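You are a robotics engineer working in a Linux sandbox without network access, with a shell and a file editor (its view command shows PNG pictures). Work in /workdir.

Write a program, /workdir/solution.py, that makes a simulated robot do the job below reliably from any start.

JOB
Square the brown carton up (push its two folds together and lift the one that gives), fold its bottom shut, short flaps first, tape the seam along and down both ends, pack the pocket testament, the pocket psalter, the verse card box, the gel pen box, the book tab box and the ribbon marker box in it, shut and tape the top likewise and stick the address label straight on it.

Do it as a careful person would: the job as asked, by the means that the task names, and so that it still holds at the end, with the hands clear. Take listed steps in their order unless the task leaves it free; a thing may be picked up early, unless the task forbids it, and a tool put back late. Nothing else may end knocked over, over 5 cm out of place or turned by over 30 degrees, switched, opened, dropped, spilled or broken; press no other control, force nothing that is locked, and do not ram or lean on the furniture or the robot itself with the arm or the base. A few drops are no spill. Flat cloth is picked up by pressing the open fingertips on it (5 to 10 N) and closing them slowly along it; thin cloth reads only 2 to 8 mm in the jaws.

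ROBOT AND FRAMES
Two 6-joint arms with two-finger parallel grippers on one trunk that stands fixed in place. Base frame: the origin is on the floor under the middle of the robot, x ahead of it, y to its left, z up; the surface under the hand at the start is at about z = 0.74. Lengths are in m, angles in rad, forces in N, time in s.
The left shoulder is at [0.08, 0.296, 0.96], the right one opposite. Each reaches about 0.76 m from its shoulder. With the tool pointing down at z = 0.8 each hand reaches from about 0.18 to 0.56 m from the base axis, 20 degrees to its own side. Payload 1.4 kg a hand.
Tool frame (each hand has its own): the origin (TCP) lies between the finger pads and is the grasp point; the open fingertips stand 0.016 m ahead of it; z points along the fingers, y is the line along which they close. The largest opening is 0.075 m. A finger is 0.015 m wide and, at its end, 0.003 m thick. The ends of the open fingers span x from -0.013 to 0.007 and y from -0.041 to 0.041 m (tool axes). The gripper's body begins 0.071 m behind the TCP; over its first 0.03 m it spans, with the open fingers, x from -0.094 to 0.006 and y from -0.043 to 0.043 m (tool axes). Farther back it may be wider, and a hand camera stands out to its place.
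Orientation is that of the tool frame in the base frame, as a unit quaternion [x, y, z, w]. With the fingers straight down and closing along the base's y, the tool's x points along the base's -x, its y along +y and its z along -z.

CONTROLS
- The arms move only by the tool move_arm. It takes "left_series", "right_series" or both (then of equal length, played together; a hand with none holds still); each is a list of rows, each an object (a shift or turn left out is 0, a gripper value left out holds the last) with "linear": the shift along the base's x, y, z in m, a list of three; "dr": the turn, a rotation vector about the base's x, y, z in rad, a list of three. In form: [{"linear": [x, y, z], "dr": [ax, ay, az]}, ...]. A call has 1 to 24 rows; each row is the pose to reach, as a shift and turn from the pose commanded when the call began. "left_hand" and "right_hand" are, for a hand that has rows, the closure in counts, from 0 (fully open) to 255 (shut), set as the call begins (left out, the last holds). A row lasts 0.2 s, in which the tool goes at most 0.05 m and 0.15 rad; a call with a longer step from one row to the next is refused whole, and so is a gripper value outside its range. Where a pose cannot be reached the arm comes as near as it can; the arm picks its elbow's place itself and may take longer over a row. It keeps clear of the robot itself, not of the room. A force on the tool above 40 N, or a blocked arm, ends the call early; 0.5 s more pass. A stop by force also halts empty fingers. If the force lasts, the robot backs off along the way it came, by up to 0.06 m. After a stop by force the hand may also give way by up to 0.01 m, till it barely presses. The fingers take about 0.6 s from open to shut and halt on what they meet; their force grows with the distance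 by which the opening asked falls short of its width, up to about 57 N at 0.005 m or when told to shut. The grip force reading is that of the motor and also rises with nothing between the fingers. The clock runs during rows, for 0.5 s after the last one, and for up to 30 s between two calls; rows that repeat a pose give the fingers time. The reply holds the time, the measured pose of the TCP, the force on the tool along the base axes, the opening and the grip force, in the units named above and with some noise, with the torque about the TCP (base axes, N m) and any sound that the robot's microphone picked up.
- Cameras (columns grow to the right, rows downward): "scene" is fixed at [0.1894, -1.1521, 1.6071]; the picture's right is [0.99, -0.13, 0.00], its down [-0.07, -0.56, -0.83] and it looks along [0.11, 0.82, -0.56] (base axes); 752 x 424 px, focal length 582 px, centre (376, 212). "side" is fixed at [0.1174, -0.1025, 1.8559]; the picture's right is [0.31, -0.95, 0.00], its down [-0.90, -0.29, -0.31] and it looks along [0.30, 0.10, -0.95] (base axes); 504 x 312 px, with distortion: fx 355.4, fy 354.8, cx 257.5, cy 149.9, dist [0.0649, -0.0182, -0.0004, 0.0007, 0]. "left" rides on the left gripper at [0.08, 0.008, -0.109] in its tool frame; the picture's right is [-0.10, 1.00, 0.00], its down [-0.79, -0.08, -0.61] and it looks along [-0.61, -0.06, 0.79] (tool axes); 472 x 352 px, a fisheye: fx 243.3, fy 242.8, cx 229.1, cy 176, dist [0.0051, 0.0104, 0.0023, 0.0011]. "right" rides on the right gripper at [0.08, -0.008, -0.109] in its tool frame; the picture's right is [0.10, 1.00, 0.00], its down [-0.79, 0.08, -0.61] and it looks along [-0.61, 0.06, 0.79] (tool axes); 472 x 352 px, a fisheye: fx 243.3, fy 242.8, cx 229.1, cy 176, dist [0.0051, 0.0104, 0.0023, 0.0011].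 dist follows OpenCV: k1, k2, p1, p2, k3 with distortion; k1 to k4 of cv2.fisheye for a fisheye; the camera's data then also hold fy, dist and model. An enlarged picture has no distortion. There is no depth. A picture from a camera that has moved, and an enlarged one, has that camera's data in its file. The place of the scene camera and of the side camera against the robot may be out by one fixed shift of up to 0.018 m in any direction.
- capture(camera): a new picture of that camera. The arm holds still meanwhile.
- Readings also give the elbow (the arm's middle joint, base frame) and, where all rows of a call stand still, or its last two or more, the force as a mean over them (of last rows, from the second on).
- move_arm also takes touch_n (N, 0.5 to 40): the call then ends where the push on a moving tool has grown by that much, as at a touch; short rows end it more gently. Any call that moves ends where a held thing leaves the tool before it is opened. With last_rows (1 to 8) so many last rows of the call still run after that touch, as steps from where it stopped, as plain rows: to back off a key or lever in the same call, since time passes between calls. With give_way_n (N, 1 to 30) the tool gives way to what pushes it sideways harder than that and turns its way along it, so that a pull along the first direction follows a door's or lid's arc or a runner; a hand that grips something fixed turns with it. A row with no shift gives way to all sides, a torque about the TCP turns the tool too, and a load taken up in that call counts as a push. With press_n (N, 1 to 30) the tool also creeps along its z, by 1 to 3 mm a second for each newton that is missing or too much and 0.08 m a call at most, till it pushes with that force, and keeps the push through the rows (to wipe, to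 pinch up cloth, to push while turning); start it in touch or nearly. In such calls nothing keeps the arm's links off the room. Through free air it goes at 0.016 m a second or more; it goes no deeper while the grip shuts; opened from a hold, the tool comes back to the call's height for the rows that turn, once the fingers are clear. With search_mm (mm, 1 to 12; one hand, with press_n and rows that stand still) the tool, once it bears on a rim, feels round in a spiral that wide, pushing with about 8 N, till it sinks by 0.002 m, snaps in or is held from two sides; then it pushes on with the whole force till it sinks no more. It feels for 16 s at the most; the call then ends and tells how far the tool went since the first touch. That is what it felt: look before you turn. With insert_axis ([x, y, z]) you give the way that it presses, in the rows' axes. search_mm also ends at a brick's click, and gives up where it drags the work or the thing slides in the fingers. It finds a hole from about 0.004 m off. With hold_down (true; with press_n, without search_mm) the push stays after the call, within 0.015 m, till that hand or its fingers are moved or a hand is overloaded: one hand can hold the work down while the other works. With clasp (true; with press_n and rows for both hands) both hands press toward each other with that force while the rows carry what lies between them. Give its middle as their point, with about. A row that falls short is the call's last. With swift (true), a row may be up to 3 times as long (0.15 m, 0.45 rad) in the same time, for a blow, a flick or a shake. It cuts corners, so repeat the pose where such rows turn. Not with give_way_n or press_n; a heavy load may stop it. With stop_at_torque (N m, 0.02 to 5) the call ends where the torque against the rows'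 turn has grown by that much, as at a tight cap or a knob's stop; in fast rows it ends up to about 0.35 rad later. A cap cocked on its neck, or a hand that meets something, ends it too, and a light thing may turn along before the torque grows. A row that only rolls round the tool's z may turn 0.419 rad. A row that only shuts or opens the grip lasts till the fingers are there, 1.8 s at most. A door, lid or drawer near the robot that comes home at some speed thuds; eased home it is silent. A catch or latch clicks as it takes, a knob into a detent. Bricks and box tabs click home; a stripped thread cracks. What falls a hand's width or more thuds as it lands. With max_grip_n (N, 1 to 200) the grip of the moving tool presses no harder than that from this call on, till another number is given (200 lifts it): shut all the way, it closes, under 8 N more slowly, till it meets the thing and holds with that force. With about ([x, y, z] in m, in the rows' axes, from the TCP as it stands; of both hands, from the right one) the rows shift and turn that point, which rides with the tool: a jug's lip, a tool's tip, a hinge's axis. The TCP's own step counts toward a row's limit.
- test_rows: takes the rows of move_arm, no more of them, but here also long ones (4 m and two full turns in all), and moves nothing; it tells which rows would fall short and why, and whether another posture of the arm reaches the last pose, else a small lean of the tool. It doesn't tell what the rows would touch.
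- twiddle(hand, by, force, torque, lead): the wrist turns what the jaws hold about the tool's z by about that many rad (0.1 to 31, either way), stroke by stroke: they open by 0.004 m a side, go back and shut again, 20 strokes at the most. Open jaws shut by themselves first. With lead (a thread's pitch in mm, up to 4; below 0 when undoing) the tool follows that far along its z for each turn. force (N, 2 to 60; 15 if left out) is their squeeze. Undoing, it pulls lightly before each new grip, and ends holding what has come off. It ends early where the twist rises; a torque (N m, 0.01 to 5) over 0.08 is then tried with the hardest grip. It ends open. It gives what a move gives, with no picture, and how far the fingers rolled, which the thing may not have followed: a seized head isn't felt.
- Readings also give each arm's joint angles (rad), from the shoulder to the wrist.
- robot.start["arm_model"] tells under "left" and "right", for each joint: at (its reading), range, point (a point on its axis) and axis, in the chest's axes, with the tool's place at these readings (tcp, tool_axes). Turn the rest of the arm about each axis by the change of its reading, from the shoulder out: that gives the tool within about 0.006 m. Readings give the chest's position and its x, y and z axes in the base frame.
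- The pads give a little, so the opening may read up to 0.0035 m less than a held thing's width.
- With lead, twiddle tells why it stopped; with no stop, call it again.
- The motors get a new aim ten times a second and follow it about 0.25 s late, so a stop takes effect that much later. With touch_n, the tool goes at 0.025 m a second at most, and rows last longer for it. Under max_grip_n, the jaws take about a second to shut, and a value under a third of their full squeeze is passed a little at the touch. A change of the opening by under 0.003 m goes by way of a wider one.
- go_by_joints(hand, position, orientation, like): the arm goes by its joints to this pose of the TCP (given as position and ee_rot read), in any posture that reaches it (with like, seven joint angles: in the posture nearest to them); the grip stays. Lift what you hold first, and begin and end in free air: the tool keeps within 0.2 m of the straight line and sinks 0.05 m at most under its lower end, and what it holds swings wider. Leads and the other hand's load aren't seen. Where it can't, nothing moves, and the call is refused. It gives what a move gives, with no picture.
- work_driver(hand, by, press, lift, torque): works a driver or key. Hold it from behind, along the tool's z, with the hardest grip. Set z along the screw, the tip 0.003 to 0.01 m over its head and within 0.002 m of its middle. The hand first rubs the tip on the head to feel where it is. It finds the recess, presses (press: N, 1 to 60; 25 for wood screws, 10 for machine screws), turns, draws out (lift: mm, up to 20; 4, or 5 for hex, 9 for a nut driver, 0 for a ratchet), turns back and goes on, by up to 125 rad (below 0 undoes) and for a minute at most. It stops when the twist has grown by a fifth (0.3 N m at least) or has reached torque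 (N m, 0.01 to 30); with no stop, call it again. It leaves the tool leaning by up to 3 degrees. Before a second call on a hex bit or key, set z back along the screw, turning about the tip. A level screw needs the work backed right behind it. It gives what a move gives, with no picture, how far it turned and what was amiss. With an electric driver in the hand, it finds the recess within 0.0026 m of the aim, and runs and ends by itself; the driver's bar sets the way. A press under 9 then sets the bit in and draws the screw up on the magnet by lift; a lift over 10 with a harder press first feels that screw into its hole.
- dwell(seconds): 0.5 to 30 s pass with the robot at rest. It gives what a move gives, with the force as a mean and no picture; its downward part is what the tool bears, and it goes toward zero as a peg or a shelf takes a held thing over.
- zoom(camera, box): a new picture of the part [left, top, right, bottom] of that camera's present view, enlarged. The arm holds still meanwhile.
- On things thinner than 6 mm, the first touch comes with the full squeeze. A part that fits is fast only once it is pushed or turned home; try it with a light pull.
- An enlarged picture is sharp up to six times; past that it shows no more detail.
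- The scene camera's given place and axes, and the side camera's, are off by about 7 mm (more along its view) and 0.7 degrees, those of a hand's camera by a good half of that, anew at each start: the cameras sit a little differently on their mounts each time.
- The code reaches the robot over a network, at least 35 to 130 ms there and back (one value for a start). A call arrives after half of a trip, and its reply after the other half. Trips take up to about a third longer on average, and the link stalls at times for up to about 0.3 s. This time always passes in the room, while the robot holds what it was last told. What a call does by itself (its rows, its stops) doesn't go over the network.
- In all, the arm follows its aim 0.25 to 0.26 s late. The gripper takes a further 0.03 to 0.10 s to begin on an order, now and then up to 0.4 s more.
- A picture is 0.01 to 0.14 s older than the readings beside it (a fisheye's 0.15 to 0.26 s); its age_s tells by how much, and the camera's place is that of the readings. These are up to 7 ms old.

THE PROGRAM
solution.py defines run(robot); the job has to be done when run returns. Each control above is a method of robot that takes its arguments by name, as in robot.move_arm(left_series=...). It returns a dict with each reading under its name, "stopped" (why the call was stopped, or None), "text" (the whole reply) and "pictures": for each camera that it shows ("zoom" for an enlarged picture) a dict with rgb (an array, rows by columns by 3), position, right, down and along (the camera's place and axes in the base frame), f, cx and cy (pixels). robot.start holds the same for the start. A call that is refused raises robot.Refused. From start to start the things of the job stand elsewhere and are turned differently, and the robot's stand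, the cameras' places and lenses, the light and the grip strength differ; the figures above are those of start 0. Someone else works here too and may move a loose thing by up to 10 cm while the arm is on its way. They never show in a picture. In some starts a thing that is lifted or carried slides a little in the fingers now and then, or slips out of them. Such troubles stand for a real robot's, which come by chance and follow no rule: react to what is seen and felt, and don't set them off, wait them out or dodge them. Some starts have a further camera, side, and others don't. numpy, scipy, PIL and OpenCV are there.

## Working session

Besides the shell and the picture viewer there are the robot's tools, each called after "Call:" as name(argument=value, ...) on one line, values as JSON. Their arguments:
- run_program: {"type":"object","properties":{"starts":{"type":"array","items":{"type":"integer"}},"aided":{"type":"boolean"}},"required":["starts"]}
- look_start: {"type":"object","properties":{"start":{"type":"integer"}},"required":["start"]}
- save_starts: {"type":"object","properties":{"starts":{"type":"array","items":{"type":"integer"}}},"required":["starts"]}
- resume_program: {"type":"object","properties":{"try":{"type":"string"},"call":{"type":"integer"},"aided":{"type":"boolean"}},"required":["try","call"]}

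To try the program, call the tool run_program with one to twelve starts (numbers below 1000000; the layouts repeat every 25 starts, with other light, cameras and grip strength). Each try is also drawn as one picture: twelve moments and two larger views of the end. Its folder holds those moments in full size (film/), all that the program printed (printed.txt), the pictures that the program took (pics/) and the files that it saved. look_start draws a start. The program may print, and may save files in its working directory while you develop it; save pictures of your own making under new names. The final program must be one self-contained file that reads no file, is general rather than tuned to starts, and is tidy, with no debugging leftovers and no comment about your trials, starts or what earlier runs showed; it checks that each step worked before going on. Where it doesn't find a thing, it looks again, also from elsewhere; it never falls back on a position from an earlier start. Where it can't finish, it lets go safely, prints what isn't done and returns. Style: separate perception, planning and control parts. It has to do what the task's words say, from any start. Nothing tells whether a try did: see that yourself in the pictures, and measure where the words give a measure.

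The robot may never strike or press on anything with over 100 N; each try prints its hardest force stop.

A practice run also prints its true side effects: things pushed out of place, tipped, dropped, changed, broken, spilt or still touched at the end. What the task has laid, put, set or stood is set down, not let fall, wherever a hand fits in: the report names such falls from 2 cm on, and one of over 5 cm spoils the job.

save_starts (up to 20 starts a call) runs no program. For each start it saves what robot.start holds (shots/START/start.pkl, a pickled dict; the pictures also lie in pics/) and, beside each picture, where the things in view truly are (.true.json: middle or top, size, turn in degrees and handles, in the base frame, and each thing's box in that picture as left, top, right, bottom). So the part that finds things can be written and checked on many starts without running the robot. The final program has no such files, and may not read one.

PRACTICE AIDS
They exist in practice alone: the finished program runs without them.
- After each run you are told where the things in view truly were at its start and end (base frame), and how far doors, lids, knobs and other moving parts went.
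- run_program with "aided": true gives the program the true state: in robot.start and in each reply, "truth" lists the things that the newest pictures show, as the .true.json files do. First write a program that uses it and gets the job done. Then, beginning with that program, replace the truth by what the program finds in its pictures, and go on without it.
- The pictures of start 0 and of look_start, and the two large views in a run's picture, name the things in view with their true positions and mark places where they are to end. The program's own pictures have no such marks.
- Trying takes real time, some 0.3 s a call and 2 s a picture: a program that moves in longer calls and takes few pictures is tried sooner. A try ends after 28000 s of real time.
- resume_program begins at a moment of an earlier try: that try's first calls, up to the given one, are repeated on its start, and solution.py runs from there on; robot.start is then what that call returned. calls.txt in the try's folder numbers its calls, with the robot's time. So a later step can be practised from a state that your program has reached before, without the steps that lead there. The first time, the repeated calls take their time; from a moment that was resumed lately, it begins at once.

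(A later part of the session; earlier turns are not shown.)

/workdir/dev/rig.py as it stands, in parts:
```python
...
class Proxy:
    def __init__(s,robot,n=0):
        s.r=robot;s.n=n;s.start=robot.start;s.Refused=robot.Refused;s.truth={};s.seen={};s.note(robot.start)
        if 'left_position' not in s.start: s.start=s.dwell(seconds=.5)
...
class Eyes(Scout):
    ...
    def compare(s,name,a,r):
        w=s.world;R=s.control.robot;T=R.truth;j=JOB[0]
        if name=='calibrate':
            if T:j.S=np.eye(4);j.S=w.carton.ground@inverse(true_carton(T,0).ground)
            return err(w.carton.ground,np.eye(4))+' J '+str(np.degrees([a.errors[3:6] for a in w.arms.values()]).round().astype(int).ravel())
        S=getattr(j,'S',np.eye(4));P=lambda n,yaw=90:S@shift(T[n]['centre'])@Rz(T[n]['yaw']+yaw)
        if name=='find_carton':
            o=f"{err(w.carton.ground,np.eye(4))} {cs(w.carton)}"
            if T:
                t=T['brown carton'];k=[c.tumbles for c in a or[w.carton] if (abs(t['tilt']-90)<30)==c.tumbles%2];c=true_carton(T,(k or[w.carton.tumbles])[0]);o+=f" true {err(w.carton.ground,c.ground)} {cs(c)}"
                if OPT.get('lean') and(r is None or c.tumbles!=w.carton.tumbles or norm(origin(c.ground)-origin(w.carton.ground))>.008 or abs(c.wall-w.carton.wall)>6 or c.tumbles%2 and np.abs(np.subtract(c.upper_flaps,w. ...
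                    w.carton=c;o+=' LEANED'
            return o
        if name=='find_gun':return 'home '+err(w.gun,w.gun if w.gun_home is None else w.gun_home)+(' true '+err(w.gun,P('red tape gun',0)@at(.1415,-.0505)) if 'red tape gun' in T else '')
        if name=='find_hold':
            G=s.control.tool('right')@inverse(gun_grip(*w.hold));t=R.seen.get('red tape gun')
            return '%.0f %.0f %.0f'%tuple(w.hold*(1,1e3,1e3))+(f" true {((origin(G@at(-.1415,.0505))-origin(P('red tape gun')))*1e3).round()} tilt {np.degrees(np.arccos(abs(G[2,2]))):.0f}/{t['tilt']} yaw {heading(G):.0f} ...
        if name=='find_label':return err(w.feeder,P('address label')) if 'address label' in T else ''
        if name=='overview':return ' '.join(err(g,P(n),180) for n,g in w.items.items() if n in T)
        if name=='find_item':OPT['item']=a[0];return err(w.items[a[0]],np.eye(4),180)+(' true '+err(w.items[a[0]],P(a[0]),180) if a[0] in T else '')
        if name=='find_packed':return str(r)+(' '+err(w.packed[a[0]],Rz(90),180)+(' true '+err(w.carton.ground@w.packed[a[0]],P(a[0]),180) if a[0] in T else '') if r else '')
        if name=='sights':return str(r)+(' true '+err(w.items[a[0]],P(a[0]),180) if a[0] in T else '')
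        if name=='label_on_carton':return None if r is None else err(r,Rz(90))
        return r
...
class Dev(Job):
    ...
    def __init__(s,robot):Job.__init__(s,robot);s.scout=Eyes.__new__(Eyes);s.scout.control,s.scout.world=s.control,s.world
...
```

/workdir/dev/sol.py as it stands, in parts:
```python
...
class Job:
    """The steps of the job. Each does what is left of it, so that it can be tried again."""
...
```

Call:
run_program(starts=[203,204,210,211,217,218], aided=true)

```text
start 203: the program ran to its end; ended at 570 s after 223 calls; force stops 0; side effects: kit psalter on the floor; picture: runs/066_start203/film.png
truly, at the start (base frame, m): brown carton middle [0.32, -0.058, 0.742], turned -87.0 degrees; pocket testament middle [0.248, 0.171, 0.752], turned 7.0 degrees; brown carton inside top [0.276, -0.06, 0.818], turned -87.0 degrees; pocket psalter middle [0.243, 0.303, 0.749], turned -29.0 degrees; verse card box middle [0.373, 0.131, 0.752], turned -111.0 degrees; gel pen box middle [0.478, 0.249, 0.751], turned -177.0 degrees; book tab box middle [0.366, 0.241, 0.75], turned 45.0 degrees; ribbon marker box middle [0.595, 0.188, 0.75], turned 12.0 degrees; address label middle [0.255, -0.53, 0.815], turned -88.0 degrees; brown carton left wall middle [0.318, -0.023, 0.748], turned to 2.0 degrees (shut 90.0, open 0.0); brown carton back wall middle [0.329, -0.207, 0.751], turned to 178.0 degrees (shut 90.0, open 0.0); brown carton front bottom flap middle [0.232, -0.063, 0.742], turned to 0.0 degrees (shut 90.0, open 0.0); brown carton left bottom flap middle [0.233, -0.028, 0.748], turned to 0.0 degrees (shut 90.0, open 0.0); brown carton front top flap middle [0.409, -0.052, 0.742], turned to 0.0 degrees (shut 90.0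, open 0.0); brown carton left top flap middle [0.403, -0.018, 0.748], turned to 0.0 degrees (shut 90.0, open 0.0); brown carton back bottom flap middle [0.24, -0.212, 0.751], turned to 0.0 degrees (shut 90.0, open 0.0)
truly, at the end (base frame, m): brown carton middle [0.347, 0.169, 0.755], turned -104.0 degrees; pocket testament middle [0.229, 0.323, 0.752], turned 1.0 degrees; brown carton inside top [0.301, 0.17, 0.831], turned -104.0 degrees; pocket psalter middle [0.326, 0.375, 0.009], turned -129.0 degrees; verse card box middle [0.352, 0.299, 0.752], turned -92.0 degrees; gel pen box middle [0.476, 0.338, 0.751], turned 177.0 degrees; book tab box middle [0.346, 0.346, 0.75], turned 88.0 degrees; ribbon marker box middle [0.595, 0.188, 0.75], turned 12.0 degrees; address label middle [0.255, -0.53, 0.815], turned -88.0 degrees; brown carton back wall middle [0.317, 0.045, 0.839], turned to 140.7 degrees (shut 90.0, open 0.0); brown carton back bottom flap middle [0.231, 0.066, 0.839], turned to 0.0 degrees (shut 90.0, open 0.0); brown carton back top flap middle [0.404, 0.024, 0.839], turned to 0.0 degrees (shut 90.0, open 0.0); brown carton left bottom flap middle [0.275, 0.233, 0.812], turned to 0.8 degrees (shut 90.0, open 0.0); brown carton right wall middle [0.306, 0.0, 0.782], turned to 39.3 degrees (shut 90.0, open 0.0); brown carton right bottom flap middle [0.224, 0.02, 0.783], turned to 1.1 degrees (shut 90.0, open 0.0); brown carton right top flap middle [0.389, -0.02, 0.782], turned to 0.1 degrees (shut 90.0, open 0.0)
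truly, parts that move: brown carton left wall turns from 90 (shut) to 0 (open) degrees: 2 at the start, 2 to 111.8 on the way, 39.3 at the end; brown carton back wall turns from 90 (shut) to 0 (open) degrees: 178 at the start, 45 to 178 on the way, 140.7 at the end; brown carton front bottom flap turns from 90 (shut) to 0 (open) degrees: 0 at the start, 0 to 1.1 on the way, 0.4 at the end; brown carton left bottom flap turns from 90 (shut) to 0 (open) degrees: 0 at the start, 0 to 1.6 on the way, 0.8 at the end; brown carton front top flap turns from 90 (shut) to 0 (open) degrees: 0 at the start, 0 to 1.1 on the way, 0.5 at the end; brown carton left top flap turns from 90 (shut) to 0 (open) degrees: 0 at the start, 0 to 1.3 on the way, 0.7 at the end; brown carton back bottom flap turns from 90 (shut) to 0 (open) degrees: 0 at the start, 0 to 0 on the way, 0 at the end; brown carton back top flap turns from 90 (shut) to 0 (open) degrees: 0 at the start, 0 to 0 on the way, 0 at the end

start 204: the program ran to its end; ended at 918 s after 353 calls; force stops 0; side effects: none; picture: runs/066_start204/film.png
truly, at the start (base frame, m): brown carton middle [0.387, 0.07, 0.742], turned -90.0 degrees; pocket testament middle [0.297, 0.255, 0.752], turned -87.0 degrees; brown carton inside top [0.342, 0.07, 0.818], turned -90.0 degrees; pocket psalter middle [0.25, 0.361, 0.749], turned -111.0 degrees; verse card box middle [0.409, 0.355, 0.752], turned -36.0 degrees; gel pen box middle [0.519, 0.295, 0.751], turned 179.0 degrees; book tab box middle [0.69, 0.284, 0.75], turned 89.0 degrees; ribbon marker box middle [0.592, 0.285, 0.75], turned -178.0 degrees; address label middle [0.335, -0.425, 0.815], turned -90.0 degrees; brown carton back bottom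 flap middle [0.298, -0.08, 0.751], turned to 0.0 degrees (shut 90.0, open 0.0); brown carton front bottom flap middle [0.298, 0.07, 0.742], turned to 0.0 degrees (shut 90.0, open 0.0); brown carton back wall middle [0.387, -0.08, 0.751], turned to 178.0 degrees (shut 90.0, open 0.0); brown carton left bottom flap middle [0.302, 0.105, 0.748], turned to 0.0 degrees (shut 90.0, open 0.0); brown carton right wall middle [0.387, -0.115, 0.744], turned to 2.0 degrees (shut 90.0, open 0.0); brown carton left wall middle [0.387, 0.105, 0.748], turned to 2.0 degrees (shut 90.0, open 0.0); brown carton back top flap middle [0.476, -0.08, 0.751], turned to 0.0 degrees (shut 90.0, open 0.0)
truly, at the end (base frame, m): brown carton middle [0.308, -0.086, 0.866], turned -86.0 degrees; pocket testament middle [0.297, 0.255, 0.752], turned -87.0 degrees; brown carton inside top [0.385, -0.081, 0.911], turned -86.0 degrees; pocket psalter middle [0.25, 0.361, 0.749], turned -111.0 degrees; verse card box middle [0.409, 0.355, 0.752], turned -36.0 degrees; gel pen box middle [0.519, 0.295, 0.751], turned 179.0 degrees; book tab box middle [0.69, 0.284, 0.75], turned 89.0 degrees; ribbon marker box middle [0.592, 0.285, 0.75], turned -178.0 degrees; address label middle [0.335, -0.425, 0.815], turned -90.0 degrees; brown carton left bottom flap middle [0.378, -0.01, 0.912], turned to 92.5 degrees (shut 90.0, open 0.0); brown carton right bottom flap middle [0.392, -0.157, 0.913], turned to 90.7 degrees (shut 90.0, open 0.0); brown carton front bottom flap middle [0.346, -0.084, 0.917], turned to 90.4 degrees (shut 90.0, open 0.0); brown carton left wall middle [0.377, 0.028, 0.866], turned to 87.6 degrees (shut 90.0, open 0.0); brown carton right wall middle [0.393, -0.195, 0.866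], turned to 87.6 degrees (shut 90.0, open 0.0); brown carton back bottom flap middle [0.424, -0.084, 0.917], turned to 89.8 degrees (shut 90.0, open 0.0); brown carton back wall middle [0.462, -0.081, 0.866], turned to 92.4 degrees (shut 90.0, open 0.0)
truly, parts that move: brown carton back bottom flap turns from 90 (shut) to 0 (open) degrees: 0 at the start, 0 to 90.4 on the way, 89.8 at the end; brown carton front bottom flap turns from 90 (shut) to 0 (open) degrees: 0 at the start, 0 to 90.4 on the way, 90.4 at the end; brown carton back wall turns from 90 (shut) to 0 (open) degrees: 178 at the start, 45 to 178 on the way, 92.4 at the end; brown carton left bottom flap turns from 90 (shut) to 0 (open) degrees: 0 at the start, 0 to 156.2 on the way, 92.5 at the end; brown carton right wall turns from 90 (shut) to 0 (open) degrees: 2 at the start, 2 to 135 on the way, 87.6 at the end; brown carton left wall turns from 90 (shut) to 0 (open) degrees: 2 at the start, 2 to 106.1 on the way, 87.6 at the end; brown carton back top flap turns from 90 (shut) to 0 (open) degrees: 0 at the start, 0 to 1.3 on the way, 1.3 at the end; brown carton left top flap turns from 90 (shut) to 0 (open) degrees: 0 at the start, 0 to 2.2 on the way, 1 at the end

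start 210: the program ran to its end; ended at 755 s after 305 calls; force stops 0; side effects: kit gun is still touched; picture: runs/066_start210/film.png
truly, at the start (base frame, m): brown carton middle [0.387, -0.009, 0.742], turned -100.0 degrees; pocket testament middle [0.304, 0.186, 0.752], turned -78.0 degrees; brown carton inside top [0.343, -0.001, 0.818], turned -100.0 degrees; pocket psalter middle [0.255, 0.299, 0.749], turned 80.0 degrees; verse card box middle [0.423, 0.167, 0.752], turned -91.0 degrees; gel pen box middle [0.547, 0.259, 0.751], turned -179.0 degrees; book tab box middle [0.431, 0.303, 0.75], turned -149.0 degrees; ribbon marker box middle [0.648, 0.311, 0.75], turned -68.0 degrees; address label middle [0.446, -0.493, 0.815], turned -92.0 degrees; brown carton back bottom flap middle [0.274, -0.142, 0.751], turned to 0.0 degrees (shut 90.0, open 0.0); brown carton back wall middle [0.362, -0.157, 0.751], turned to 178.0 degrees (shut 90.0, open 0.0); brown carton front bottom flap middle [0.3, 0.006, 0.742], turned to 0.0 degrees (shut 90.0, open 0.0); brown carton right bottom flap middle [0.272, -0.177, 0.744], turned to -0.0 degrees (shut 90.0, open 0.0); brown carton right wall middle [0.356, -0.192, 0.744], turned to 2.0 degrees (shut 90.0, open 0.0); brown carton left bottom flap middle [0.309, 0.04, 0.748], turned to 0.0 degrees (shut 90.0, open 0.0); brown carton left wall middle [0.393, 0.026, 0.748], turned to 2.0 degrees (shut 90.0, open 0.0)
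truly, at the end (base frame, m): brown carton middle [0.325, -0.276, 0.866], turned -135.0 degrees; pocket testament middle [0.304, 0.186, 0.752], turned -78.0 degrees; brown carton inside top [0.379, -0.33, 0.911], turned -135.0 degrees; pocket psalter middle [0.255, 0.299, 0.749], turned 80.0 degrees; verse card box middle [0.424, 0.169, 0.752], turned -91.0 degrees; gel pen box middle [0.547, 0.259, 0.751], turned -179.0 degrees; book tab box middle [0.431, 0.303, 0.75], turned -149.0 degrees; ribbon marker box middle [0.648, 0.311, 0.75], turned -68.0 degrees; address label middle [0.446, -0.493, 0.815], turned -92.0 degrees; red tape gun middle [0.353, -0.557, 1.326], turned -42.0 degrees; brown carton front bottom flap middle [0.352, -0.303, 0.917], turned to 90.2 degrees (shut 90.0, open 0.0); brown carton front top flap middle [0.325, -0.276, 0.778], turned to 0.2 degrees (shut 90.0, open 0.0); brown carton left bottom flap middle [0.428, -0.28, 0.913], turned to 90.7 degrees (shut 90.0, open 0.0); brown carton right bottom flap middle [0.326, -0.386, 0.913], turned to 90.0 degrees (shut 90.0, open 0.0); brown carton left wall middle [0.456, -0.254, 0.866], turned to 87.4 degrees (shut 90.0, open 0.0); brown carton back bottom flap middle [0.402, -0.363, 0.925], turned to 78.4 degrees (shut 90.0, open 0.0)
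truly, parts that move: brown carton back bottom flap turns from 90 (shut) to 0 (open) degrees: 0 at the start, -0.5 to 90.3 on the way, 78.4 at the end; brown carton back wall turns from 90 (shut) to 0 (open) degrees: 178 at the start, 45 to 178 on the way, 92.6 at the end; brown carton front bottom flap turns from 90 (shut) to 0 (open) degrees: 0 at the start, -0.5 to 90.4 on the way, 90.2 at the end; brown carton right bottom flap turns from 90 (shut) to 0 (open) degrees: -0 at the start, -0 to 151.6 on the way, 90 at the end; brown carton right wall turns from 90 (shut) to 0 (open) degrees: 2 at the start, 2 to 135.1 on the way, 87.4 at the end; brown carton left bottom flap turns from 90 (shut) to 0 (open) degrees: 0 at the start, -0.1 to 153.2 on the way, 90.7 at the end; brown carton left wall turns from 90 (shut) to 0 (open) degrees: 2 at the start, 2 to 108.1 on the way, 87.4 at the end; brown carton right top flap turns from 90 (shut) to 0 (open) degrees: -0 at the start, -0 to -0 on the way, -0 at the end

start 211: the program ran to its end; ended at 1360 s after 591 calls; force stops 0; side effects: none; picture: runs/066_start211/film.png
truly, at the start (base frame, m): pocket testament middle [0.4, 0.324, 0.752], turned 95.0 degrees; brown carton inside top [0.442, 0.12, 0.818], turned -90.0 degrees; pocket psalter middle [0.359, 0.419, 0.749], turned -61.0 degrees; verse card box middle [0.519, 0.305, 0.752], turned -92.0 degrees; gel pen box middle [0.66, 0.439, 0.751], turned 104.0 degrees; book tab box middle [0.534, 0.433, 0.75], turned -29.0 degrees; ribbon marker box middle [0.699, 0.314, 0.75], turned -58.0 degrees; address label middle [0.435, -0.375, 0.815], turned -90.0 degrees; brown carton back bottom flap middle [0.398, -0.03, 0.751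], turned to 0.0 degrees (shut 90.0, open 0.0); brown carton front bottom flap middle [0.398, 0.12, 0.742], turned to 0.0 degrees (shut 90.0, open 0.0); brown carton left bottom flap middle [0.402, 0.155, 0.748], turned to 0.0 degrees (shut 90.0, open 0.0); brown carton back wall middle [0.487, -0.03, 0.751], turned to 178.0 degrees (shut 90.0, open 0.0); brown carton right wall middle [0.487, -0.065, 0.744], turned to 2.0 degrees (shut 90.0, open 0.0); brown carton left wall middle [0.487, 0.155, 0.748], turned to 2.0 degrees (shut 90.0, open 0.0); brown carton back top flap middle [0.576, -0.03, 0.751], turned to 0.0 degrees (shut 90.0, open 0.0); brown carton right top flap middle [0.572, -0.065, 0.744], turned to -0.0 degrees (shut 90.0, open 0.0)
truly, at the end (base frame, m): brown carton middle [0.521, -0.01, 0.793], turned -89.0 degrees; pocket testament middle [0.413, -0.067, 0.759], turned 4.0 degrees; brown carton inside top [0.445, -0.012, 0.748], turned -89.0 degrees; pocket psalter middle [0.419, -0.066, 0.78], turned -178.0 degrees; verse card box middle [0.519, 0.305, 0.752], turned -92.0 degrees; gel pen box middle [0.48, -0.048, 0.759], turned 2.0 degrees; book tab box middle [0.534, 0.433, 0.75], turned -29.0 degrees; ribbon marker box middle [0.76, 0.311, 0.75], turned -59.0 degrees; address label middle [0.435, -0.375, 0.815], turned -90.0 degrees; brown carton right top flap middle [0.446, -0.125, 0.878], turned to -1.4 degrees (shut 90.0, open 0.0); brown carton back top flap middle [0.368, -0.013, 0.881], turned to 1.1 degrees (shut 90.0, open 0.0); brown carton left top flap middle [0.442, 0.1, 0.878], turned to 0.0 degrees (shut 90.0, open 0.0); brown carton right wall middle [0.446, -0.124, 0.793], turned to 89.7 degrees (shut 90.0, open 0.0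); brown carton back wall middle [0.368, -0.013, 0.792], turned to 90.3 degrees (shut 90.0, open 0.0); brown carton left wall middle [0.443, 0.1, 0.793], turned to 89.7 degrees (shut 90.0, open 0.0); brown carton front top flap middle [0.522, -0.01, 0.882], turned to -0.8 degrees (shut 90.0, open 0.0)
truly, parts that move: brown carton back bottom flap turns from 90 (shut) to 0 (open) degrees: 0 at the start, 0 to 90.7 on the way, 89.8 at the end; brown carton front bottom flap turns from 90 (shut) to 0 (open) degrees: 0 at the start, 0 to 90.7 on the way, 90.2 at the end; brown carton left bottom flap turns from 90 (shut) to 0 (open) degrees: 0 at the start, -0.2 to 155.5 on the way, 89.9 at the end; brown carton back wall turns from 90 (shut) to 0 (open) degrees: 178 at the start, 45 to 178 on the way, 90.3 at the end; brown carton right wall turns from 90 (shut) to 0 (open) degrees: 2 at the start, 2 to 135 on the way, 89.7 at the end; brown carton left wall turns from 90 (shut) to 0 (open) degrees: 2 at the start, 2 to 135 on the way, 89.7 at the end; brown carton back top flap turns from 90 (shut) to 0 (open) degrees: 0 at the start, 0 to 1.2 on the way, 1.1 at the end; brown carton right top flap turns from 90 (shut) to 0 (open) degrees: -0 at the start, -1.5 to -0 on the way, -1.4 at the end

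start 217: the program ran to its end; ended at 138 s after 66 calls; force stops 0; side effects: none; picture: runs/066_start217/film.png
truly, at the start (base frame, m): brown carton middle [0.334, 0.1, 0.742], turned -114.0 degrees; pocket testament middle [0.274, 0.306, 0.752], turned 89.0 degrees; brown carton inside top [0.294, 0.119, 0.818], turned -114.0 degrees; pocket psalter middle [0.213, 0.407, 0.749], turned -82.0 degrees; verse card box middle [0.637, 0.426, 0.752], turned -176.0 degrees; gel pen box middle [0.445, 0.325, 0.751], turned -90.0 degrees; book tab box middle [0.373, 0.423, 0.75], turned -113.0 degrees; ribbon marker box middle [0.523, 0.42, 0.75], turned 150.0 degrees; address label middle [0.414, -0.385, 0.815], turned -97.0 degrees; brown carton back wall middle [0.273, -0.036, 0.751], turned to 178.0 degrees (shut 90.0, open 0.0); brown carton back bottom flap middle [0.192, 0.0, 0.751], turned to 0.0 degrees (shut 90.0, open 0.0); brown carton front bottom flap middle [0.253, 0.137, 0.742], turned to 0.0 degrees (shut 90.0, open 0.0); brown carton left wall middle [0.349, 0.132, 0.748], turned to 2.0 degrees (shut 90.0, open 0.0); brown carton left bottom flap middle [0.271, 0.167, 0.748], turned to 0.0 degrees (shut 90.0, open 0.0); brown carton back top flap middle [0.354, -0.073, 0.751], turned to 0.0 degrees (shut 90.0, open 0.0); brown carton front top flap middle [0.415, 0.064, 0.742], turned to 0.0 degrees (shut 90.0, open 0.0)
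truly, at the end (base frame, m): brown carton middle [0.334, 0.1, 0.742], turned -114.0 degrees; pocket testament middle [0.274, 0.306, 0.752], turned 89.0 degrees; brown carton inside top [0.294, 0.119, 0.818], turned -114.0 degrees; pocket psalter middle [0.213, 0.407, 0.749], turned -82.0 degrees; verse card box middle [0.637, 0.426, 0.752], turned -176.0 degrees; gel pen box middle [0.445, 0.325, 0.751], turned -90.0 degrees; book tab box middle [0.373, 0.423, 0.75], turned -113.0 degrees; ribbon marker box middle [0.523, 0.42, 0.75], turned 150.0 degrees; address label middle [0.414, -0.385, 0.815], turned -97.0 degrees; brown carton back top flap middle [0.354, -0.073, 0.751], turned to 0.0 degrees (shut 90.0, open 0.0); red tape gun middle [0.368, -0.219, 0.769], turned 9.0 degrees; brown carton back wall middle [0.273, -0.036, 0.751], turned to 178.0 degrees (shut 90.0, open 0.0); brown carton back bottom flap middle [0.192, 0.0, 0.751], turned to 0.0 degrees (shut 90.0, open 0.0); brown carton front top flap middle [0.415, 0.064, 0.742], turned to 0.0 degrees (shut 90.0, open 0.0); brown carton left wall middle [0.349, 0.132, 0.748], turned to 2.0 degrees (shut 90.0, open 0.0); brown carton left top flap middle [0.426, 0.098, 0.748], turned to 0.0 degrees (shut 90.0, open 0.0)
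truly, parts that move: brown carton back wall turns from 90 (shut) to 0 (open) degrees: 178 at the start, 178 to 178 on the way, 178 at the end; brown carton back bottom flap turns from 90 (shut) to 0 (open) degrees: 0 at the start, 0 to 0 on the way, 0 at the end; brown carton front bottom flap turns from 90 (shut) to 0 (open) degrees: 0 at the start, 0 to 0 on the way, 0 at the end; brown carton left wall turns from 90 (shut) to 0 (open) degrees: 2 at the start, 2 to 2 on the way, 2 at the end; brown carton left bottom flap turns from 90 (shut) to 0 (open) degrees: 0 at the start, 0 to 0 on the way, 0 at the end; brown carton back top flap turns from 90 (shut) to 0 (open) degrees: 0 at the start, 0 to 0 on the way, 0 at the end; brown carton front top flap turns from 90 (shut) to 0 (open) degrees: 0 at the start, 0 to 0 on the way, 0 at the end; brown carton right top flap turns from 90 (shut) to 0 (open) degrees: -0 at the start, -0 to -0 on the way, -0 at the end

start 218: the program ran to its end; ended at 1000 s after 387 calls; force stops 0; side effects: none; picture: runs/066_start218/film.png
truly, at the start (base frame, m): brown carton middle [0.41, -0.04, 0.742], turned -73.0 degrees; pocket testament middle [0.405, 0.142, 0.752], turned -77.0 degrees; brown carton inside top [0.367, -0.053, 0.818], turned -73.0 degrees; pocket psalter middle [0.405, 0.254, 0.749], turned -41.0 degrees; verse card box middle [0.57, 0.083, 0.752], turned -150.0 degrees; gel pen box middle [0.637, 0.238, 0.751], turned -179.0 degrees; book tab box middle [0.508, 0.233, 0.75], turned -161.0 degrees; ribbon marker box middle [0.756, 0.249, 0.75], turned 159.0 degrees; address label middle [0.438, -0.534, 0.815], turned -85.0 degrees; brown carton left bottom flap middle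 [0.318, -0.031, 0.748], turned to 0.0 degrees (shut 90.0, open 0.0); brown carton front bottom flap middle [0.325, -0.065, 0.742], turned to 0.0 degrees (shut 90.0, open 0.0); brown carton left wall middle [0.4, -0.006, 0.748], turned to 2.0 degrees (shut 90.0, open 0.0); brown carton back bottom flap middle [0.368, -0.209, 0.751], turned to 0.0 degrees (shut 90.0, open 0.0); brown carton back wall middle [0.453, -0.183, 0.751], turned to 178.0 degrees (shut 90.0, open 0.0); brown carton left top flap middle [0.481, 0.018, 0.748], turned to 0.0 degrees (shut 90.0, open 0.0); brown carton front top flap middle [0.495, -0.014, 0.742], turned to 0.0 degrees (shut 90.0, open 0.0)
truly, at the end (base frame, m): brown carton middle [0.32, -0.053, 0.866], turned -87.0 degrees; pocket testament middle [0.405, 0.142, 0.752], turned -77.0 degrees; brown carton inside top [0.396, -0.049, 0.911], turned -87.0 degrees; pocket psalter middle [0.405, 0.254, 0.749], turned -41.0 degrees; verse card box middle [0.57, 0.083, 0.752], turned -150.0 degrees; gel pen box middle [0.637, 0.238, 0.751], turned -179.0 degrees; book tab box middle [0.508, 0.233, 0.75], turned -161.0 degrees; ribbon marker box middle [0.756, 0.249, 0.75], turned 159.0 degrees; address label middle [0.438, -0.534, 0.815], turned -85.0 degrees; brown carton right bottom flap middle [0.401, -0.124, 0.913], turned to 90.0 degrees (shut 90.0, open 0.0); brown carton left bottom flap middle [0.392, 0.023, 0.913], turned to 90.3 degrees (shut 90.0, open 0.0); brown carton front bottom flap middle [0.358, -0.051, 0.917], turned to 90.3 degrees (shut 90.0, open 0.0); brown carton right wall middle [0.403, -0.162, 0.866], turned to 88.9 degrees (shut 90.0, open 0.0); brown carton left wall middle [0.39, 0.061, 0.866], turned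 to 88.9 degrees (shut 90.0, open 0.0); brown carton back bottom flap middle [0.436, -0.05, 0.925], turned to 77.8 degrees (shut 90.0, open 0.0); brown carton back wall middle [0.473, -0.047, 0.866], turned to 91.1 degrees (shut 90.0, open 0.0)
truly, parts that move: brown carton left bottom flap turns from 90 (shut) to 0 (open) degrees: 0 at the start, 0 to 152.4 on the way, 90.3 at the end; brown carton front bottom flap turns from 90 (shut) to 0 (open) degrees: 0 at the start, 0 to 90.4 on the way, 90.3 at the end; brown carton left wall turns from 90 (shut) to 0 (open) degrees: 2 at the start, 2 to 109.5 on the way, 88.9 at the end; brown carton back bottom flap turns from 90 (shut) to 0 (open) degrees: 0 at the start, 0 to 90.4 on the way, 77.8 at the end; brown carton back wall turns from 90 (shut) to 0 (open) degrees: 178 at the start, 45 to 178 on the way, 91.1 at the end; brown carton left top flap turns from 90 (shut) to 0 (open) degrees: 0 at the start, 0 to 0 on the way, 0 at the end; brown carton front top flap turns from 90 (shut) to 0 (open) degrees: 0 at the start, -7.2 to 1.8 on the way, -0.7 at the end; brown carton back top flap turns from 90 (shut) to 0 (open) degrees: 0 at the start, 0 to 0.2 on the way, 0.2 at the end
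```

```bash
cd /workdir; for s in 203 204 210 211 217 218; do echo "-- $s"; tools/log '^[a-zA-Z]' $s; done; echo; W=130 tools/log 'plan|crack.cra|raise|\*' 203 | head -32
```

```text
-- 203
stand it bottom up: the carton has not turned
stand it bottom up: the carton has not turned
stand it bottom up: the carton has not turned
FAIL gave up
-- 204
tape the bottom: no tape is seen on: seam
tape the bottom: no tape is seen on: seam
there is no room for the hands
tape the bottom: no tape is seen on: seam
FAIL gave up
-- 210
square the carton: the fold has not given
tape the bottom: the carton is not to be seen
tape the bottom: there is no room for the hands
tape the bottom: there is no room for the hands
FAIL gave up
-- 211
square the carton: the fold has not given
tape the bottom: the tape does not hold the flaps
stand it upright: the carton has not turned
pack the goods: there is no room for the hands
pack the goods: there is no room for the hands
pack the goods: there is no room for the hands
FAIL gave up
-- 217
FAIL ['attempt:1992','survey:886','g:112','compare:86'] AttributeError("'NoneType' object has no attribute 'ground'")
-- 218
tape the bottom: no tape is seen on: seam
tape the bottom: no tape is seen on: seam
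tape the bottom: no tape is seen on: seam
FAIL gave up

 plan look .87 .2s distance=0.252 tilt=65.9 swing=25.8 roll=0 hover:arms[0]=0.87
 plan look .85 .2s distance=0.381 tilt=42.6 swing=-27.1 roll=-84.5 hover:arms[0]=0.85
 plan look .54 .3s distance=0.244 tilt=-5 swing=-81.3 roll=28.8 hover:arms[0]=0.54
 *66 calibrate 327,-57,3 J [-4 0 1 1 1 1] q 18 views min .55 med .78 16s
 *69 gun home 0,0,0 true -2,-7,-1 q .78 0s
 *72 label -5,-5,0 q .83 0s
 *80 overview -2,1,6 -1,0,0 -3,-2,-1 -2,3,0 -4,1,0 -1,2,1 q .76 1.00 .88 1.00 1.00 1.00 1s
 plan crack .52 5.5s left_pitch=5.73 right_pitch=10.1 left_x=-0.0182 right_x=-0.03 lower:r.free[0]=0.52(finger/gun)
 *86 stayed True q .94@1 0s
 #92 194s crack.crack l:e[-14 45 -43] F[0 25 -3] r:e[4 -61 -5] F[3 -23 2] | carton[0.322,-0.052,0.742] y-87.0 t0 lw=12 gun[0.356,-
 *100 carton 329,-54,2 t0 w23 true 1,-1,-1 t0 w23 q .74 .84 1s
 plan raise .77 6.0s slide=0.04 left_pitch=15.3 right_pitch=12.9 lower:r.free[0]=0.85(finger/gun) brace:l.free[0]=0.77(finger/box)
 *106 stayed True q .78@1 0s
 #107 228s raise.lower l:e[-1 1 1] F[0 1 3] r:e[0 -1 0] F[0 1 3] | carton[0.322,-0.053,0.742] y-87.0 t0 lw=23 gun[0.356,-0.388,0.7
 #108 229s raise.brace l:e[-2 0 1] F[0 1 3] | carton[0.322,-0.053,0.742] y-87.0 t0 lw=23 gun[0.356,-0.388,0.769] y1.0 t0
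 #110 237s raise.raise l:e[-6 8 -6] F[-1 5 3] r:e[1 -10 -4] F[1 -6 3] | carton[0.323,-0.097,0.745] y-87.0 t1 lw=106
 #111 239s raise.pin r:e[7 7 8] F[1 -2 14] | carton[0.323,-0.104,0.745] y-88.0 t2 lw=112
 #112 241s raise.clear l:e[0 -1 -1] F[-3 -2 -2] | carton[0.323,-0.104,0.742] y-88.0 t0 lw=111
 #114 249s raise.over r:e[1 -9 9] F[-2 -12 31] | carton[0.323,-0.099,0.742] y-88.0 t0
 #115 252s raise.back r:e[0 6 3] F[1 1 1] | carton[0.323,-0.099,0.742] y-88.0 t0 lw=100
 #116 254s raise.free r:e[0 -1 -1] F[-2 0 -1] | carton[0.323,-0.099,0.742] y-88.0 t0 gun[0.356,-0.388,0.769] y1.0 t0
 *122 carton 329,-95,1 t0 w88 true -1,3,-1 t0 w90 q .63 .40 .61 1s
 plan carry .34 7.7s x=0.387 y=-0.0674 yaw=0.256 height=0.03 left_dip=33.3 right_dip=21.4 left_cone=42.5 right_cone=40.5 cone_gain
 *129 stayed True q .54@4 0s
 *144 carton 406,-18,5 t0 w84 true 2,-31,-1 t0 w59 q .27 .37 .27 .47 2s
 plan carry 1.00 2.1s x=0.387 y=-0.0674 yaw=1.37 height=0.0232 left_dip=37.3 right_dip=14.6 left_cone=42.5 right_cone=32.3 cone_ga
 *154 stayed False q .13@21 0s
 *162 carton 389,20,1 t0 w86 true 1,-30,0 t0 w55 q .46 1s
 plan carry .90 9.5s x=0.382 y=-0.0674 yaw=0.723 height=0.0235 left_dip=35.6 right_dip=22.8 left_cone=39.6 right_cone=30 cone_gain
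 *181 carton 357,103,0 t0 w72 true 1,-21,0 t0 w49 q .17 .54 1s
 plan carry .02 7.5s x=0.37 y=-0.0674 yaw=0.256 height=0.0178 left_dip=45 right_dip=30.7 left_cone=35.8 right_cone=46.6 cone_gain=
 *191 stayed False q .09@17 0s
```

```bash
cd /workdir; W=150 tools/log 'carry\.' 203 | head -6 | sed 's/gun.*//'; for s in 204 210 211 218; do echo $s; W=150 tools/log 'carry\.(clasp|turn)|raise.free' $s | sed 's/gun.*//'; done; for s in 103 111 115; do echo $s; W=150 tools/log 'carry\.(clasp|turn)' $s 065 | head -2| sed 's/gun.*//'; done
```

```text
 #130 292s carry.near l:e[-1 0 0] F[0 1 6] r:e[0 0 0] F[0 -1 4] | carton[0.323,-0.099,0.742] y-88.0 t0
 #131 294s carry.clasp l:e[10 10 -8] F[-3 16 -2] r:e[11 -9 -5] F[-1 -12 4] | carton[0.329,-0.095,0.742] y-88.0 t0
 #133 301s carry.turn l:e[-1 0 1] F[-8 0 0] r:e[0 1 4] F[-6 -1 4] | carton[0.399,-0.019,0.742] y-84.0 t0 lw=64
 #134 303s carry.land l:e[-1 0 1] F[0 0 1] r:e[1 1 5] F[1 0 5] | carton[0.397,0.012,0.742] y-84.0 t0 lw=50
 #135 304s carry.free l:e[0 -1 -1] F[1 0 -2] r:e[0 1 -2] F[1 0 -4] | carton[0.397,0.012,0.742] y-84.0 t0 lw=59
 #167 400s carry.near l:e[-2 0 0] F[0 1 4] r:e[1 -1 3] F[-1 -3 5] | carton[0.353,0.114,0.743] y-89.0 t1 lw=30
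204
 #115 251s raise.free r:e[1 0 0] F[2 0 0] | carton[0.385,0.008,0.742] y-92.0 t0 
 #131 294s carry.clasp l:e[6 6 -2] F[-1 9 -1] r:e[3 -4 -2] F[-2 -13 3] | carton[0.388,0.009,0.742] y-93.0 t0
 #133 300s carry.turn l:e[-5 8 -12] F[-7 8 0] r:e[-2 -3 0] F[2 -7 2] | carton[0.303,-0.051,0.881] y-88.0 t90
210
 #137 299s raise.free r:e[0 0 0] F[-6 1 -2] | carton[0.394,-0.048,0.742] y-89.0 t0
 #153 336s carry.clasp l:e[8 8 -5] F[-1 16 1] r:e[8 -7 -2] F[0 -16 -1] | carton[0.397,-0.049,0.742] y-89.0 t0
 #155 342s carry.turn l:e[-7 9 -11] F[-8 9 0] r:e[-1 -7 -7] F[-5 -9 0] | carton[0.299,-0.041,0.877] y-86.0 t90
211
 #140 300s raise.free r:e[0 -1 -2] F[1 0 -1] | 
 #156 333s carry.clasp l:e[7 10 -4] F[1 15 1] r:e[8 -9 -3] F[0 -14 -1] | 
 #158 340s carry.turn l:e[-7 8 -8] F[-7 7 1] r:e[3 -7 -7] F[-5 -6 0] | lw=76
 #179 403s carry.clasp l:e[1 4 -4] F[-6 14 -1] r:e[9 -5 0] F[3 -14 4] | carton[0.308,-0.012,0.866] y-73.0 t90
 #180 405s carry.turn l:e[7 5 -3] F[-2 11 -1] r:e[11 -5 -2] F[3 -10 -2] | carton[0.333,-0.015,0.868] y-84.0 t90
 #371 893s carry.clasp l:e[4 6 -3] F[-3 14 3] r:e[9 -6 -1] F[-1 -15 3] | carton[0.336,-0.026,0.866] y-87.0 t90
 #373 900s carry.turn l:e[-9 11 -12] F[-8 8 2] r:e[3 -14 -10] F[-7 -11 1] | carton[0.417,0.005,0.895] y-77.0 t180
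 #393 954s carry.clasp l:e[6 10 -6] F[-3 14 -2] r:e[16 -10 -3] F[0 -12 3] | carton[0.42,0.009,0.895] y-77.0 t180
 #395 960s carry.turn l:e[-7 16 -10] F[-9 12 1] r:e[-1 -18 -10] F[-6 -10 1] | carton[0.444,-0.002,0.895] y-85.0 t180
 #418 1024s carry.clasp l:e[7 8 -3] F[-3 14 4] r:e[13 -11 -4] F[0 -14 3] | carton[0.446,0.001,0.895] y-86.0 t180
 #420 1030s carry.turn l:e[-6 14 -10] F[-9 10 2] r:e[0 -21 -10] F[-9 -11 0] | carton[0.509,0.005,0.807] y-85.0 t96
218
 #122 280s raise.free r:e[0 0 0] F[-6 1 -3] | carton[0.412,-0.076,0.742] y-87.0 t0
 #138 317s carry.clasp l:e[8 9 -5] F[-2 16 1] r:e[9 -8 -2] F[0 -15 2] | carton[0.416,-0.076,0.742] y-88.0 t0
 #140 324s carry.turn l:e[-8 9 -8] F[-4 7 2] r:e[3 -7 -7] F[-4 -8 0] | carton[0.298,-0.052,0.879] y-76.0 t88 lw=78
 #161 386s carry.clasp l:e[2 6 -6] F[-6 14 -2] r:e[12 -6 -2] F[4 -14 -2] | carton[0.298,-0.051,0.866] y-76.0 t90
 #162 388s carry.turn l:e[10 9 -8] F[-4 11 4] r:e[14 -8 -4] F[3 -11 -4] | carton[0.315,-0.053,0.867] y-87.0 t90
103
 #145 319s carry.clasp l:e[6 7 -5] F[-7 17 9] r:e[5 -8 -2] F[0 -12 1] | carton[0.331,-0.088,0.742] y-87.0 t0
 #147 325s carry.turn l:e[-8 8 -7] F[-11 8 1] r:e[2 -10 -10] F[-4 -7 -1] | carton[0.277,-0.066,0.877] y-76.0 t89 lw=76
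111
 #133 279s carry.clasp l:e[6 6 -2] F[1 11 2] r:e[9 -8 -2] F[2 -10 -3] | carton[0.489,0.044,0.742] y-88.0 t0
 #135 285s carry.turn l:e[-5 8 -9] F[-6 8 -1] r:e[-1 -8 -9] F[-6 -7 0] | carton[0.322,-0.009,0.876] y-83.0 t89 lw=87
115
 #137 316s carry.clasp l:e[5 5 -3] F[-2 10 2] r:e[5 -5 -3] F[1 -12 -1] | 
 #139 323s carry.turn l:e[-3 5 -6] F[-6 5 1] r:e[0 -5 -6] F[-6 -5 1] | 
```

```bash
cd /workdir; tools/log '== step' 203; tools/log 'plan carry' 203 | head -1; W=300 tools/log 'plan carry' 211 | cut -c1-200;  tools/sol "src='066_start203',step=2,upto=2,tries=1,trace={'carry.turn':3},film=1,shots=('carry.clasp',)"
```

```text
== step 0 call 0 0s cpu 0 find the things
== step 1 call 80 167s cpu 17 square the carton
== step 2 call 122 265s cpu 32 stand it bottom up
 plan carry .34 7.7s x=0.387 y=-0.0674 yaw=0.256 height=0.03 left_dip=33.3 right_dip=21.4 left_cone=42.5 right_cone=40.5 cone_gain=3.08 turn:l.joint[3]=0.34[-20 12 37 14 
 plan carry 1.02 .5s x=0.386 y=-0.00817 yaw=3.41 height=0.0229 left_dip=33.9 right_dip=25.3 left_cone=41.8 right_cone=38.5 cone_gain=3.58 
 plan carry .55 9.3s x=0.388 y=-0.00888 yaw=6.5 height=0.00849 left_dip=51.8 right_dip=13.5 left_cone=26.3 right_cone=34.5 cone_gain=-1.52 hover:r.free[0]=0.55(finger/carton)
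 plan carry 1.20 .8s x=0.405 y=0.00199 yaw=12.7 height=0.00382 left_dip=36.4 right_dip=17 left_cone=29.5 right_cone=35.2 cone_gain=19.6 
 plan carry .81 7.5s x=0.415 y=-0.00849 yaw=3.92 height=0.0241 left_dip=39.8 right_dip=17.6 left_cone=42.5 right_cone=50 cone_gain=14.8 near:r.free[0]=0.89(body/gun) clasp:l.joint[0]=0.81[-12 32 74 -8
 plan carry .78 7.3s x=0.419 y=-0.00598 yaw=4.88 height=0.0284 left_dip=33.2 right_dip=21 left_cone=34.7 right_cone=50 cone_gain=20 near:r.free[0]=0.88(finger/gun) free:r.free[0]=0.78(finger/gun)
```

Call:
resume_program(try="066_start203", call=122, aided=true)

```text
start 203: the program crashed; ended at 265 s after 0 calls; force stops 0; side effects: none; picture: runs/067_start203/film.png
truly, at the start (base frame, m): brown carton middle [0.32, -0.058, 0.742], turned -87.0 degrees; pocket testament middle [0.248, 0.171, 0.752], turned 7.0 degrees; brown carton inside top [0.276, -0.06, 0.818], turned -87.0 degrees; pocket psalter middle [0.243, 0.303, 0.749], turned -29.0 degrees; verse card box middle [0.373, 0.131, 0.752], turned -111.0 degrees; gel pen box middle [0.478, 0.249, 0.751], turned -177.0 degrees; book tab box middle [0.366, 0.241, 0.75], turned 45.0 degrees; ribbon marker box middle [0.595, 0.188, 0.75], turned 12.0 degrees; address label middle [0.255, -0.53, 0.815], turned -88.0 degrees; brown carton left wall middle [0.318, -0.023, 0.748], turned to 2.0 degrees (shut 90.0, open 0.0); brown carton back wall middle [0.329, -0.207, 0.751], turned to 178.0 degrees (shut 90.0, open 0.0); brown carton front bottom flap middle [0.232, -0.063, 0.742], turned to 0.0 degrees (shut 90.0, open 0.0); brown carton left bottom flap middle [0.233, -0.028, 0.748], turned to 0.0 degrees (shut 90.0, open 0.0); brown carton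 front top flap middle [0.409, -0.052, 0.742], turned to 0.0 degrees (shut 90.0, open 0.0); brown carton left top flap middle [0.403, -0.018, 0.748], turned to 0.0 degrees (shut 90.0, open 0.0); brown carton back bottom flap middle [0.24, -0.212, 0.751], turned to 0.0 degrees (shut 90.0, open 0.0)
truly, at the end (base frame, m): brown carton middle [0.323, -0.099, 0.742], turned -88.0 degrees; pocket testament middle [0.248, 0.171, 0.752], turned 7.0 degrees; brown carton inside top [0.278, -0.1, 0.818], turned -88.0 degrees; pocket psalter middle [0.243, 0.303, 0.749], turned -29.0 degrees; verse card box middle [0.373, 0.131, 0.752], turned -111.0 degrees; gel pen box middle [0.478, 0.249, 0.751], turned -177.0 degrees; book tab box middle [0.366, 0.241, 0.75], turned 45.0 degrees; ribbon marker box middle [0.595, 0.188, 0.75], turned 12.0 degrees; address label middle [0.255, -0.53, 0.815], turned -88.0 degrees; brown carton back bottom flap middle [0.234, -0.1, 0.895], turned to 0.0 degrees (shut 90.0, open 0.0); brown carton right bottom flap middle [0.242, -0.213, 0.819], turned to -0.0 degrees (shut 90.0, open 0.0); brown carton back wall middle [0.323, -0.097, 0.895], turned to 89.5 degrees (shut 90.0, open 0.0); brown carton left bottom flap middle [0.234, 0.011, 0.819], turned to 0.0 degrees (shut 90.0, open 0.0); brown carton right wall middle [0.327, -0.21, 0.819], turned to 90.5 degrees (shut 90.0, open 0.0); brown carton left wall middle [0.319, 0.014, 0.819], turned to 90.5 degrees (shut 90.0, open 0.0); brown carton back top flap middle [0.412, -0.094, 0.895], turned to 0.0 degrees (shut 90.0, open 0.0)
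truly, parts that move: brown carton left wall turns from 90 (shut) to 0 (open) degrees: 2 at the start, 2 to 135.1 on the way, 90.5 at the end; brown carton back wall turns from 90 (shut) to 0 (open) degrees: 178 at the start, 45 to 178 on the way, 89.5 at the end; brown carton front bottom flap turns from 90 (shut) to 0 (open) degrees: 0 at the start, 0 to 0.1 on the way, 0.1 at the end; brown carton left bottom flap turns from 90 (shut) to 0 (open) degrees: 0 at the start, 0 to 0 on the way, 0 at the end; brown carton front top flap turns from 90 (shut) to 0 (open) degrees: 0 at the start, 0 to 0.1 on the way, 0.1 at the end; brown carton left top flap turns from 90 (shut) to 0 (open) degrees: 0 at the start, 0 to 1.2 on the way, 1.2 at the end; brown carton back bottom flap turns from 90 (shut) to 0 (open) degrees: 0 at the start, 0 to 0 on the way, 0 at the end; brown carton back top flap turns from 90 (shut) to 0 (open) degrees: 0 at the start, 0 to 0 on the way, 0 at the end
Traceback (most recent call last):
  File "solution.py", line 3, in run
    def run(robot): rig.run(robot,src='066_start203',step=2,upto=2,tries=1,trace={'carry.turn':3},film=1,shots=('carry.clasp',))
                    ~~~~~~~^^^^^^^^^^^^^^^^^^^^^^^^^^^^^^^^^^^^^^^^^^^^^^^^^^^^^^^^^^^^^^^^^^^^^^^^^^^^^^^^^^^^^^^^^^^^^^^^^^^^^
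  File "/workdir/dev/rig.py", line 141, in run
    job=JOB[0]=Dev(R)
               ~~~^^^
  File "/workdir/dev/rig.py", line 126, in __init__
    def __init__(s,robot):Job.__init__(s,robot);s.scout=Eyes.__new__(Eyes);s.scout.control,s.scout.world=s.control,s.world
                          ~~~~~~~~~~~~^^^^^^^^^
  File "/workdir/dev/sol.py", line 1973, in __init__
    self.scout = Scout(self.control)
                 ~~~~~^^^^^^^^^^^^^^
  File "/workdir/dev/sol.py", line 863, in __init__
    self.cameras = {hand: Camera(control.robot.start, hand) for hand in HANDS}
                          ~~~~~~^^^^^^^^^^^^^^^^^^^^^^^^^^^
  File "/workdir/dev/sol.py", line 500, in __init__
    picture = start["pictures"][hand]
              ~~~~~~~~~~~~~~~~~^^^^^^
KeyError: 'left'
```

```bash
cd /workdir; tools/ed <<'E'
sub('dev/rig.py',"    def __init__(s,robot):Job.__init__(s,robot);s.scout=Eyes.__new__(Eyes);s.scout.control,s.scout.world=s.control,s.world","    def __init__(s,robot):sol.Scout=lambda c:0;Job.__init__(s,robot);s.scout=Eyes.__new__(Eyes);s.scout.control,s.scout.world=s.control,s.world")
sub('dev/rig.py',"        if name=='calibrate':\n","        if name=='calibrate':\n            if not w.carton:return\n")
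E
```

```text
(no output)
```

Call:
resume_program(try="066_start203", call=122, aided=true)

```text
start 203: the program ran to its end; ended at 339 s after 43 calls; force stops 0; side effects: none; picture: runs/068_start203/film.png
truly, at the start (base frame, m): brown carton middle [0.32, -0.058, 0.742], turned -87.0 degrees; pocket testament middle [0.248, 0.171, 0.752], turned 7.0 degrees; brown carton inside top [0.276, -0.06, 0.818], turned -87.0 degrees; pocket psalter middle [0.243, 0.303, 0.749], turned -29.0 degrees; verse card box middle [0.373, 0.131, 0.752], turned -111.0 degrees; gel pen box middle [0.478, 0.249, 0.751], turned -177.0 degrees; book tab box middle [0.366, 0.241, 0.75], turned 45.0 degrees; ribbon marker box middle [0.595, 0.188, 0.75], turned 12.0 degrees; address label middle [0.255, -0.53, 0.815], turned -88.0 degrees; brown carton left wall middle [0.318, -0.023, 0.748], turned to 2.0 degrees (shut 90.0, open 0.0); brown carton back wall middle [0.329, -0.207, 0.751], turned to 178.0 degrees (shut 90.0, open 0.0); brown carton front bottom flap middle [0.232, -0.063, 0.742], turned to 0.0 degrees (shut 90.0, open 0.0); brown carton left bottom flap middle [0.233, -0.028, 0.748], turned to 0.0 degrees (shut 90.0, open 0.0); brown carton front top flap middle [0.409, -0.052, 0.742], turned to 0.0 degrees (shut 90.0, open 0.0); brown carton left top flap middle [0.403, -0.018, 0.748], turned to 0.0 degrees (shut 90.0, open 0.0); brown carton back bottom flap middle [0.24, -0.212, 0.751], turned to 0.0 degrees (shut 90.0, open 0.0)
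truly, at the end (base frame, m): brown carton middle [0.379, -0.013, 0.742], turned -93.0 degrees; pocket testament middle [0.248, 0.171, 0.752], turned 7.0 degrees; pocket psalter middle [0.243, 0.303, 0.749], turned -29.0 degrees; verse card box middle [0.374, 0.137, 0.752], turned -105.0 degrees; gel pen box middle [0.478, 0.249, 0.751], turned -177.0 degrees; book tab box middle [0.366, 0.241, 0.75], turned 45.0 degrees; ribbon marker box middle [0.595, 0.188, 0.75], turned 12.0 degrees; address label middle [0.255, -0.53, 0.815], turned -88.0 degrees; brown carton back bottom flap middle [0.287, -0.064, 0.884], turned to 0.0 degrees (shut 90.0, open 0.0); brown carton back wall middle [0.376, -0.07, 0.884], turned to 112.1 degrees (shut 90.0, open 0.0); brown carton right bottom flap middle [0.286, -0.148, 0.812], turned to -0.0 degrees (shut 90.0, open 0.0); brown carton left bottom flap middle [0.299, 0.075, 0.814], turned to 0.0 degrees (shut 90.0, open 0.0); brown carton right wall middle [0.371, -0.153, 0.813], turned to 67.9 degrees (shut 90.0, open 0.0); brown carton back top flap middle [0.465, -0.075, 0.884], turned to 0.0 degrees (shut 90.0, open 0.0); brown carton left wall middle [0.384, 0.07, 0.814], turned to 67.9 degrees (shut 90.0, open 0.0); brown carton right top flap middle [0.456, -0.158, 0.812], turned to -0.0 degrees (shut 90.0, open 0.0)
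truly, parts that move: brown carton left wall turns from 90 (shut) to 0 (open) degrees: 2 at the start, 2 to 90.5 on the way, 67.9 at the end; brown carton back wall turns from 90 (shut) to 0 (open) degrees: 178 at the start, 89.5 to 178 on the way, 112.1 at the end; brown carton front bottom flap turns from 90 (shut) to 0 (open) degrees: 0 at the start, 0 to 0.1 on the way, 0.1 at the end; brown carton left bottom flap turns from 90 (shut) to 0 (open) degrees: 0 at the start, 0 to 0 on the way, 0 at the end; brown carton front top flap turns from 90 (shut) to 0 (open) degrees: 0 at the start, 0 to 0.1 on the way, 0.1 at the end; brown carton left top flap turns from 90 (shut) to 0 (open) degrees: 0 at the start, -1.3 to 1.2 on the way, -1.2 at the end; brown carton back bottom flap turns from 90 (shut) to 0 (open) degrees: 0 at the start, 0 to 0 on the way, 0 at the end; brown carton right bottom flap turns from 90 (shut) to 0 (open) degrees: -0 at the start, -0 to -0 on the way, -0 at the end
```

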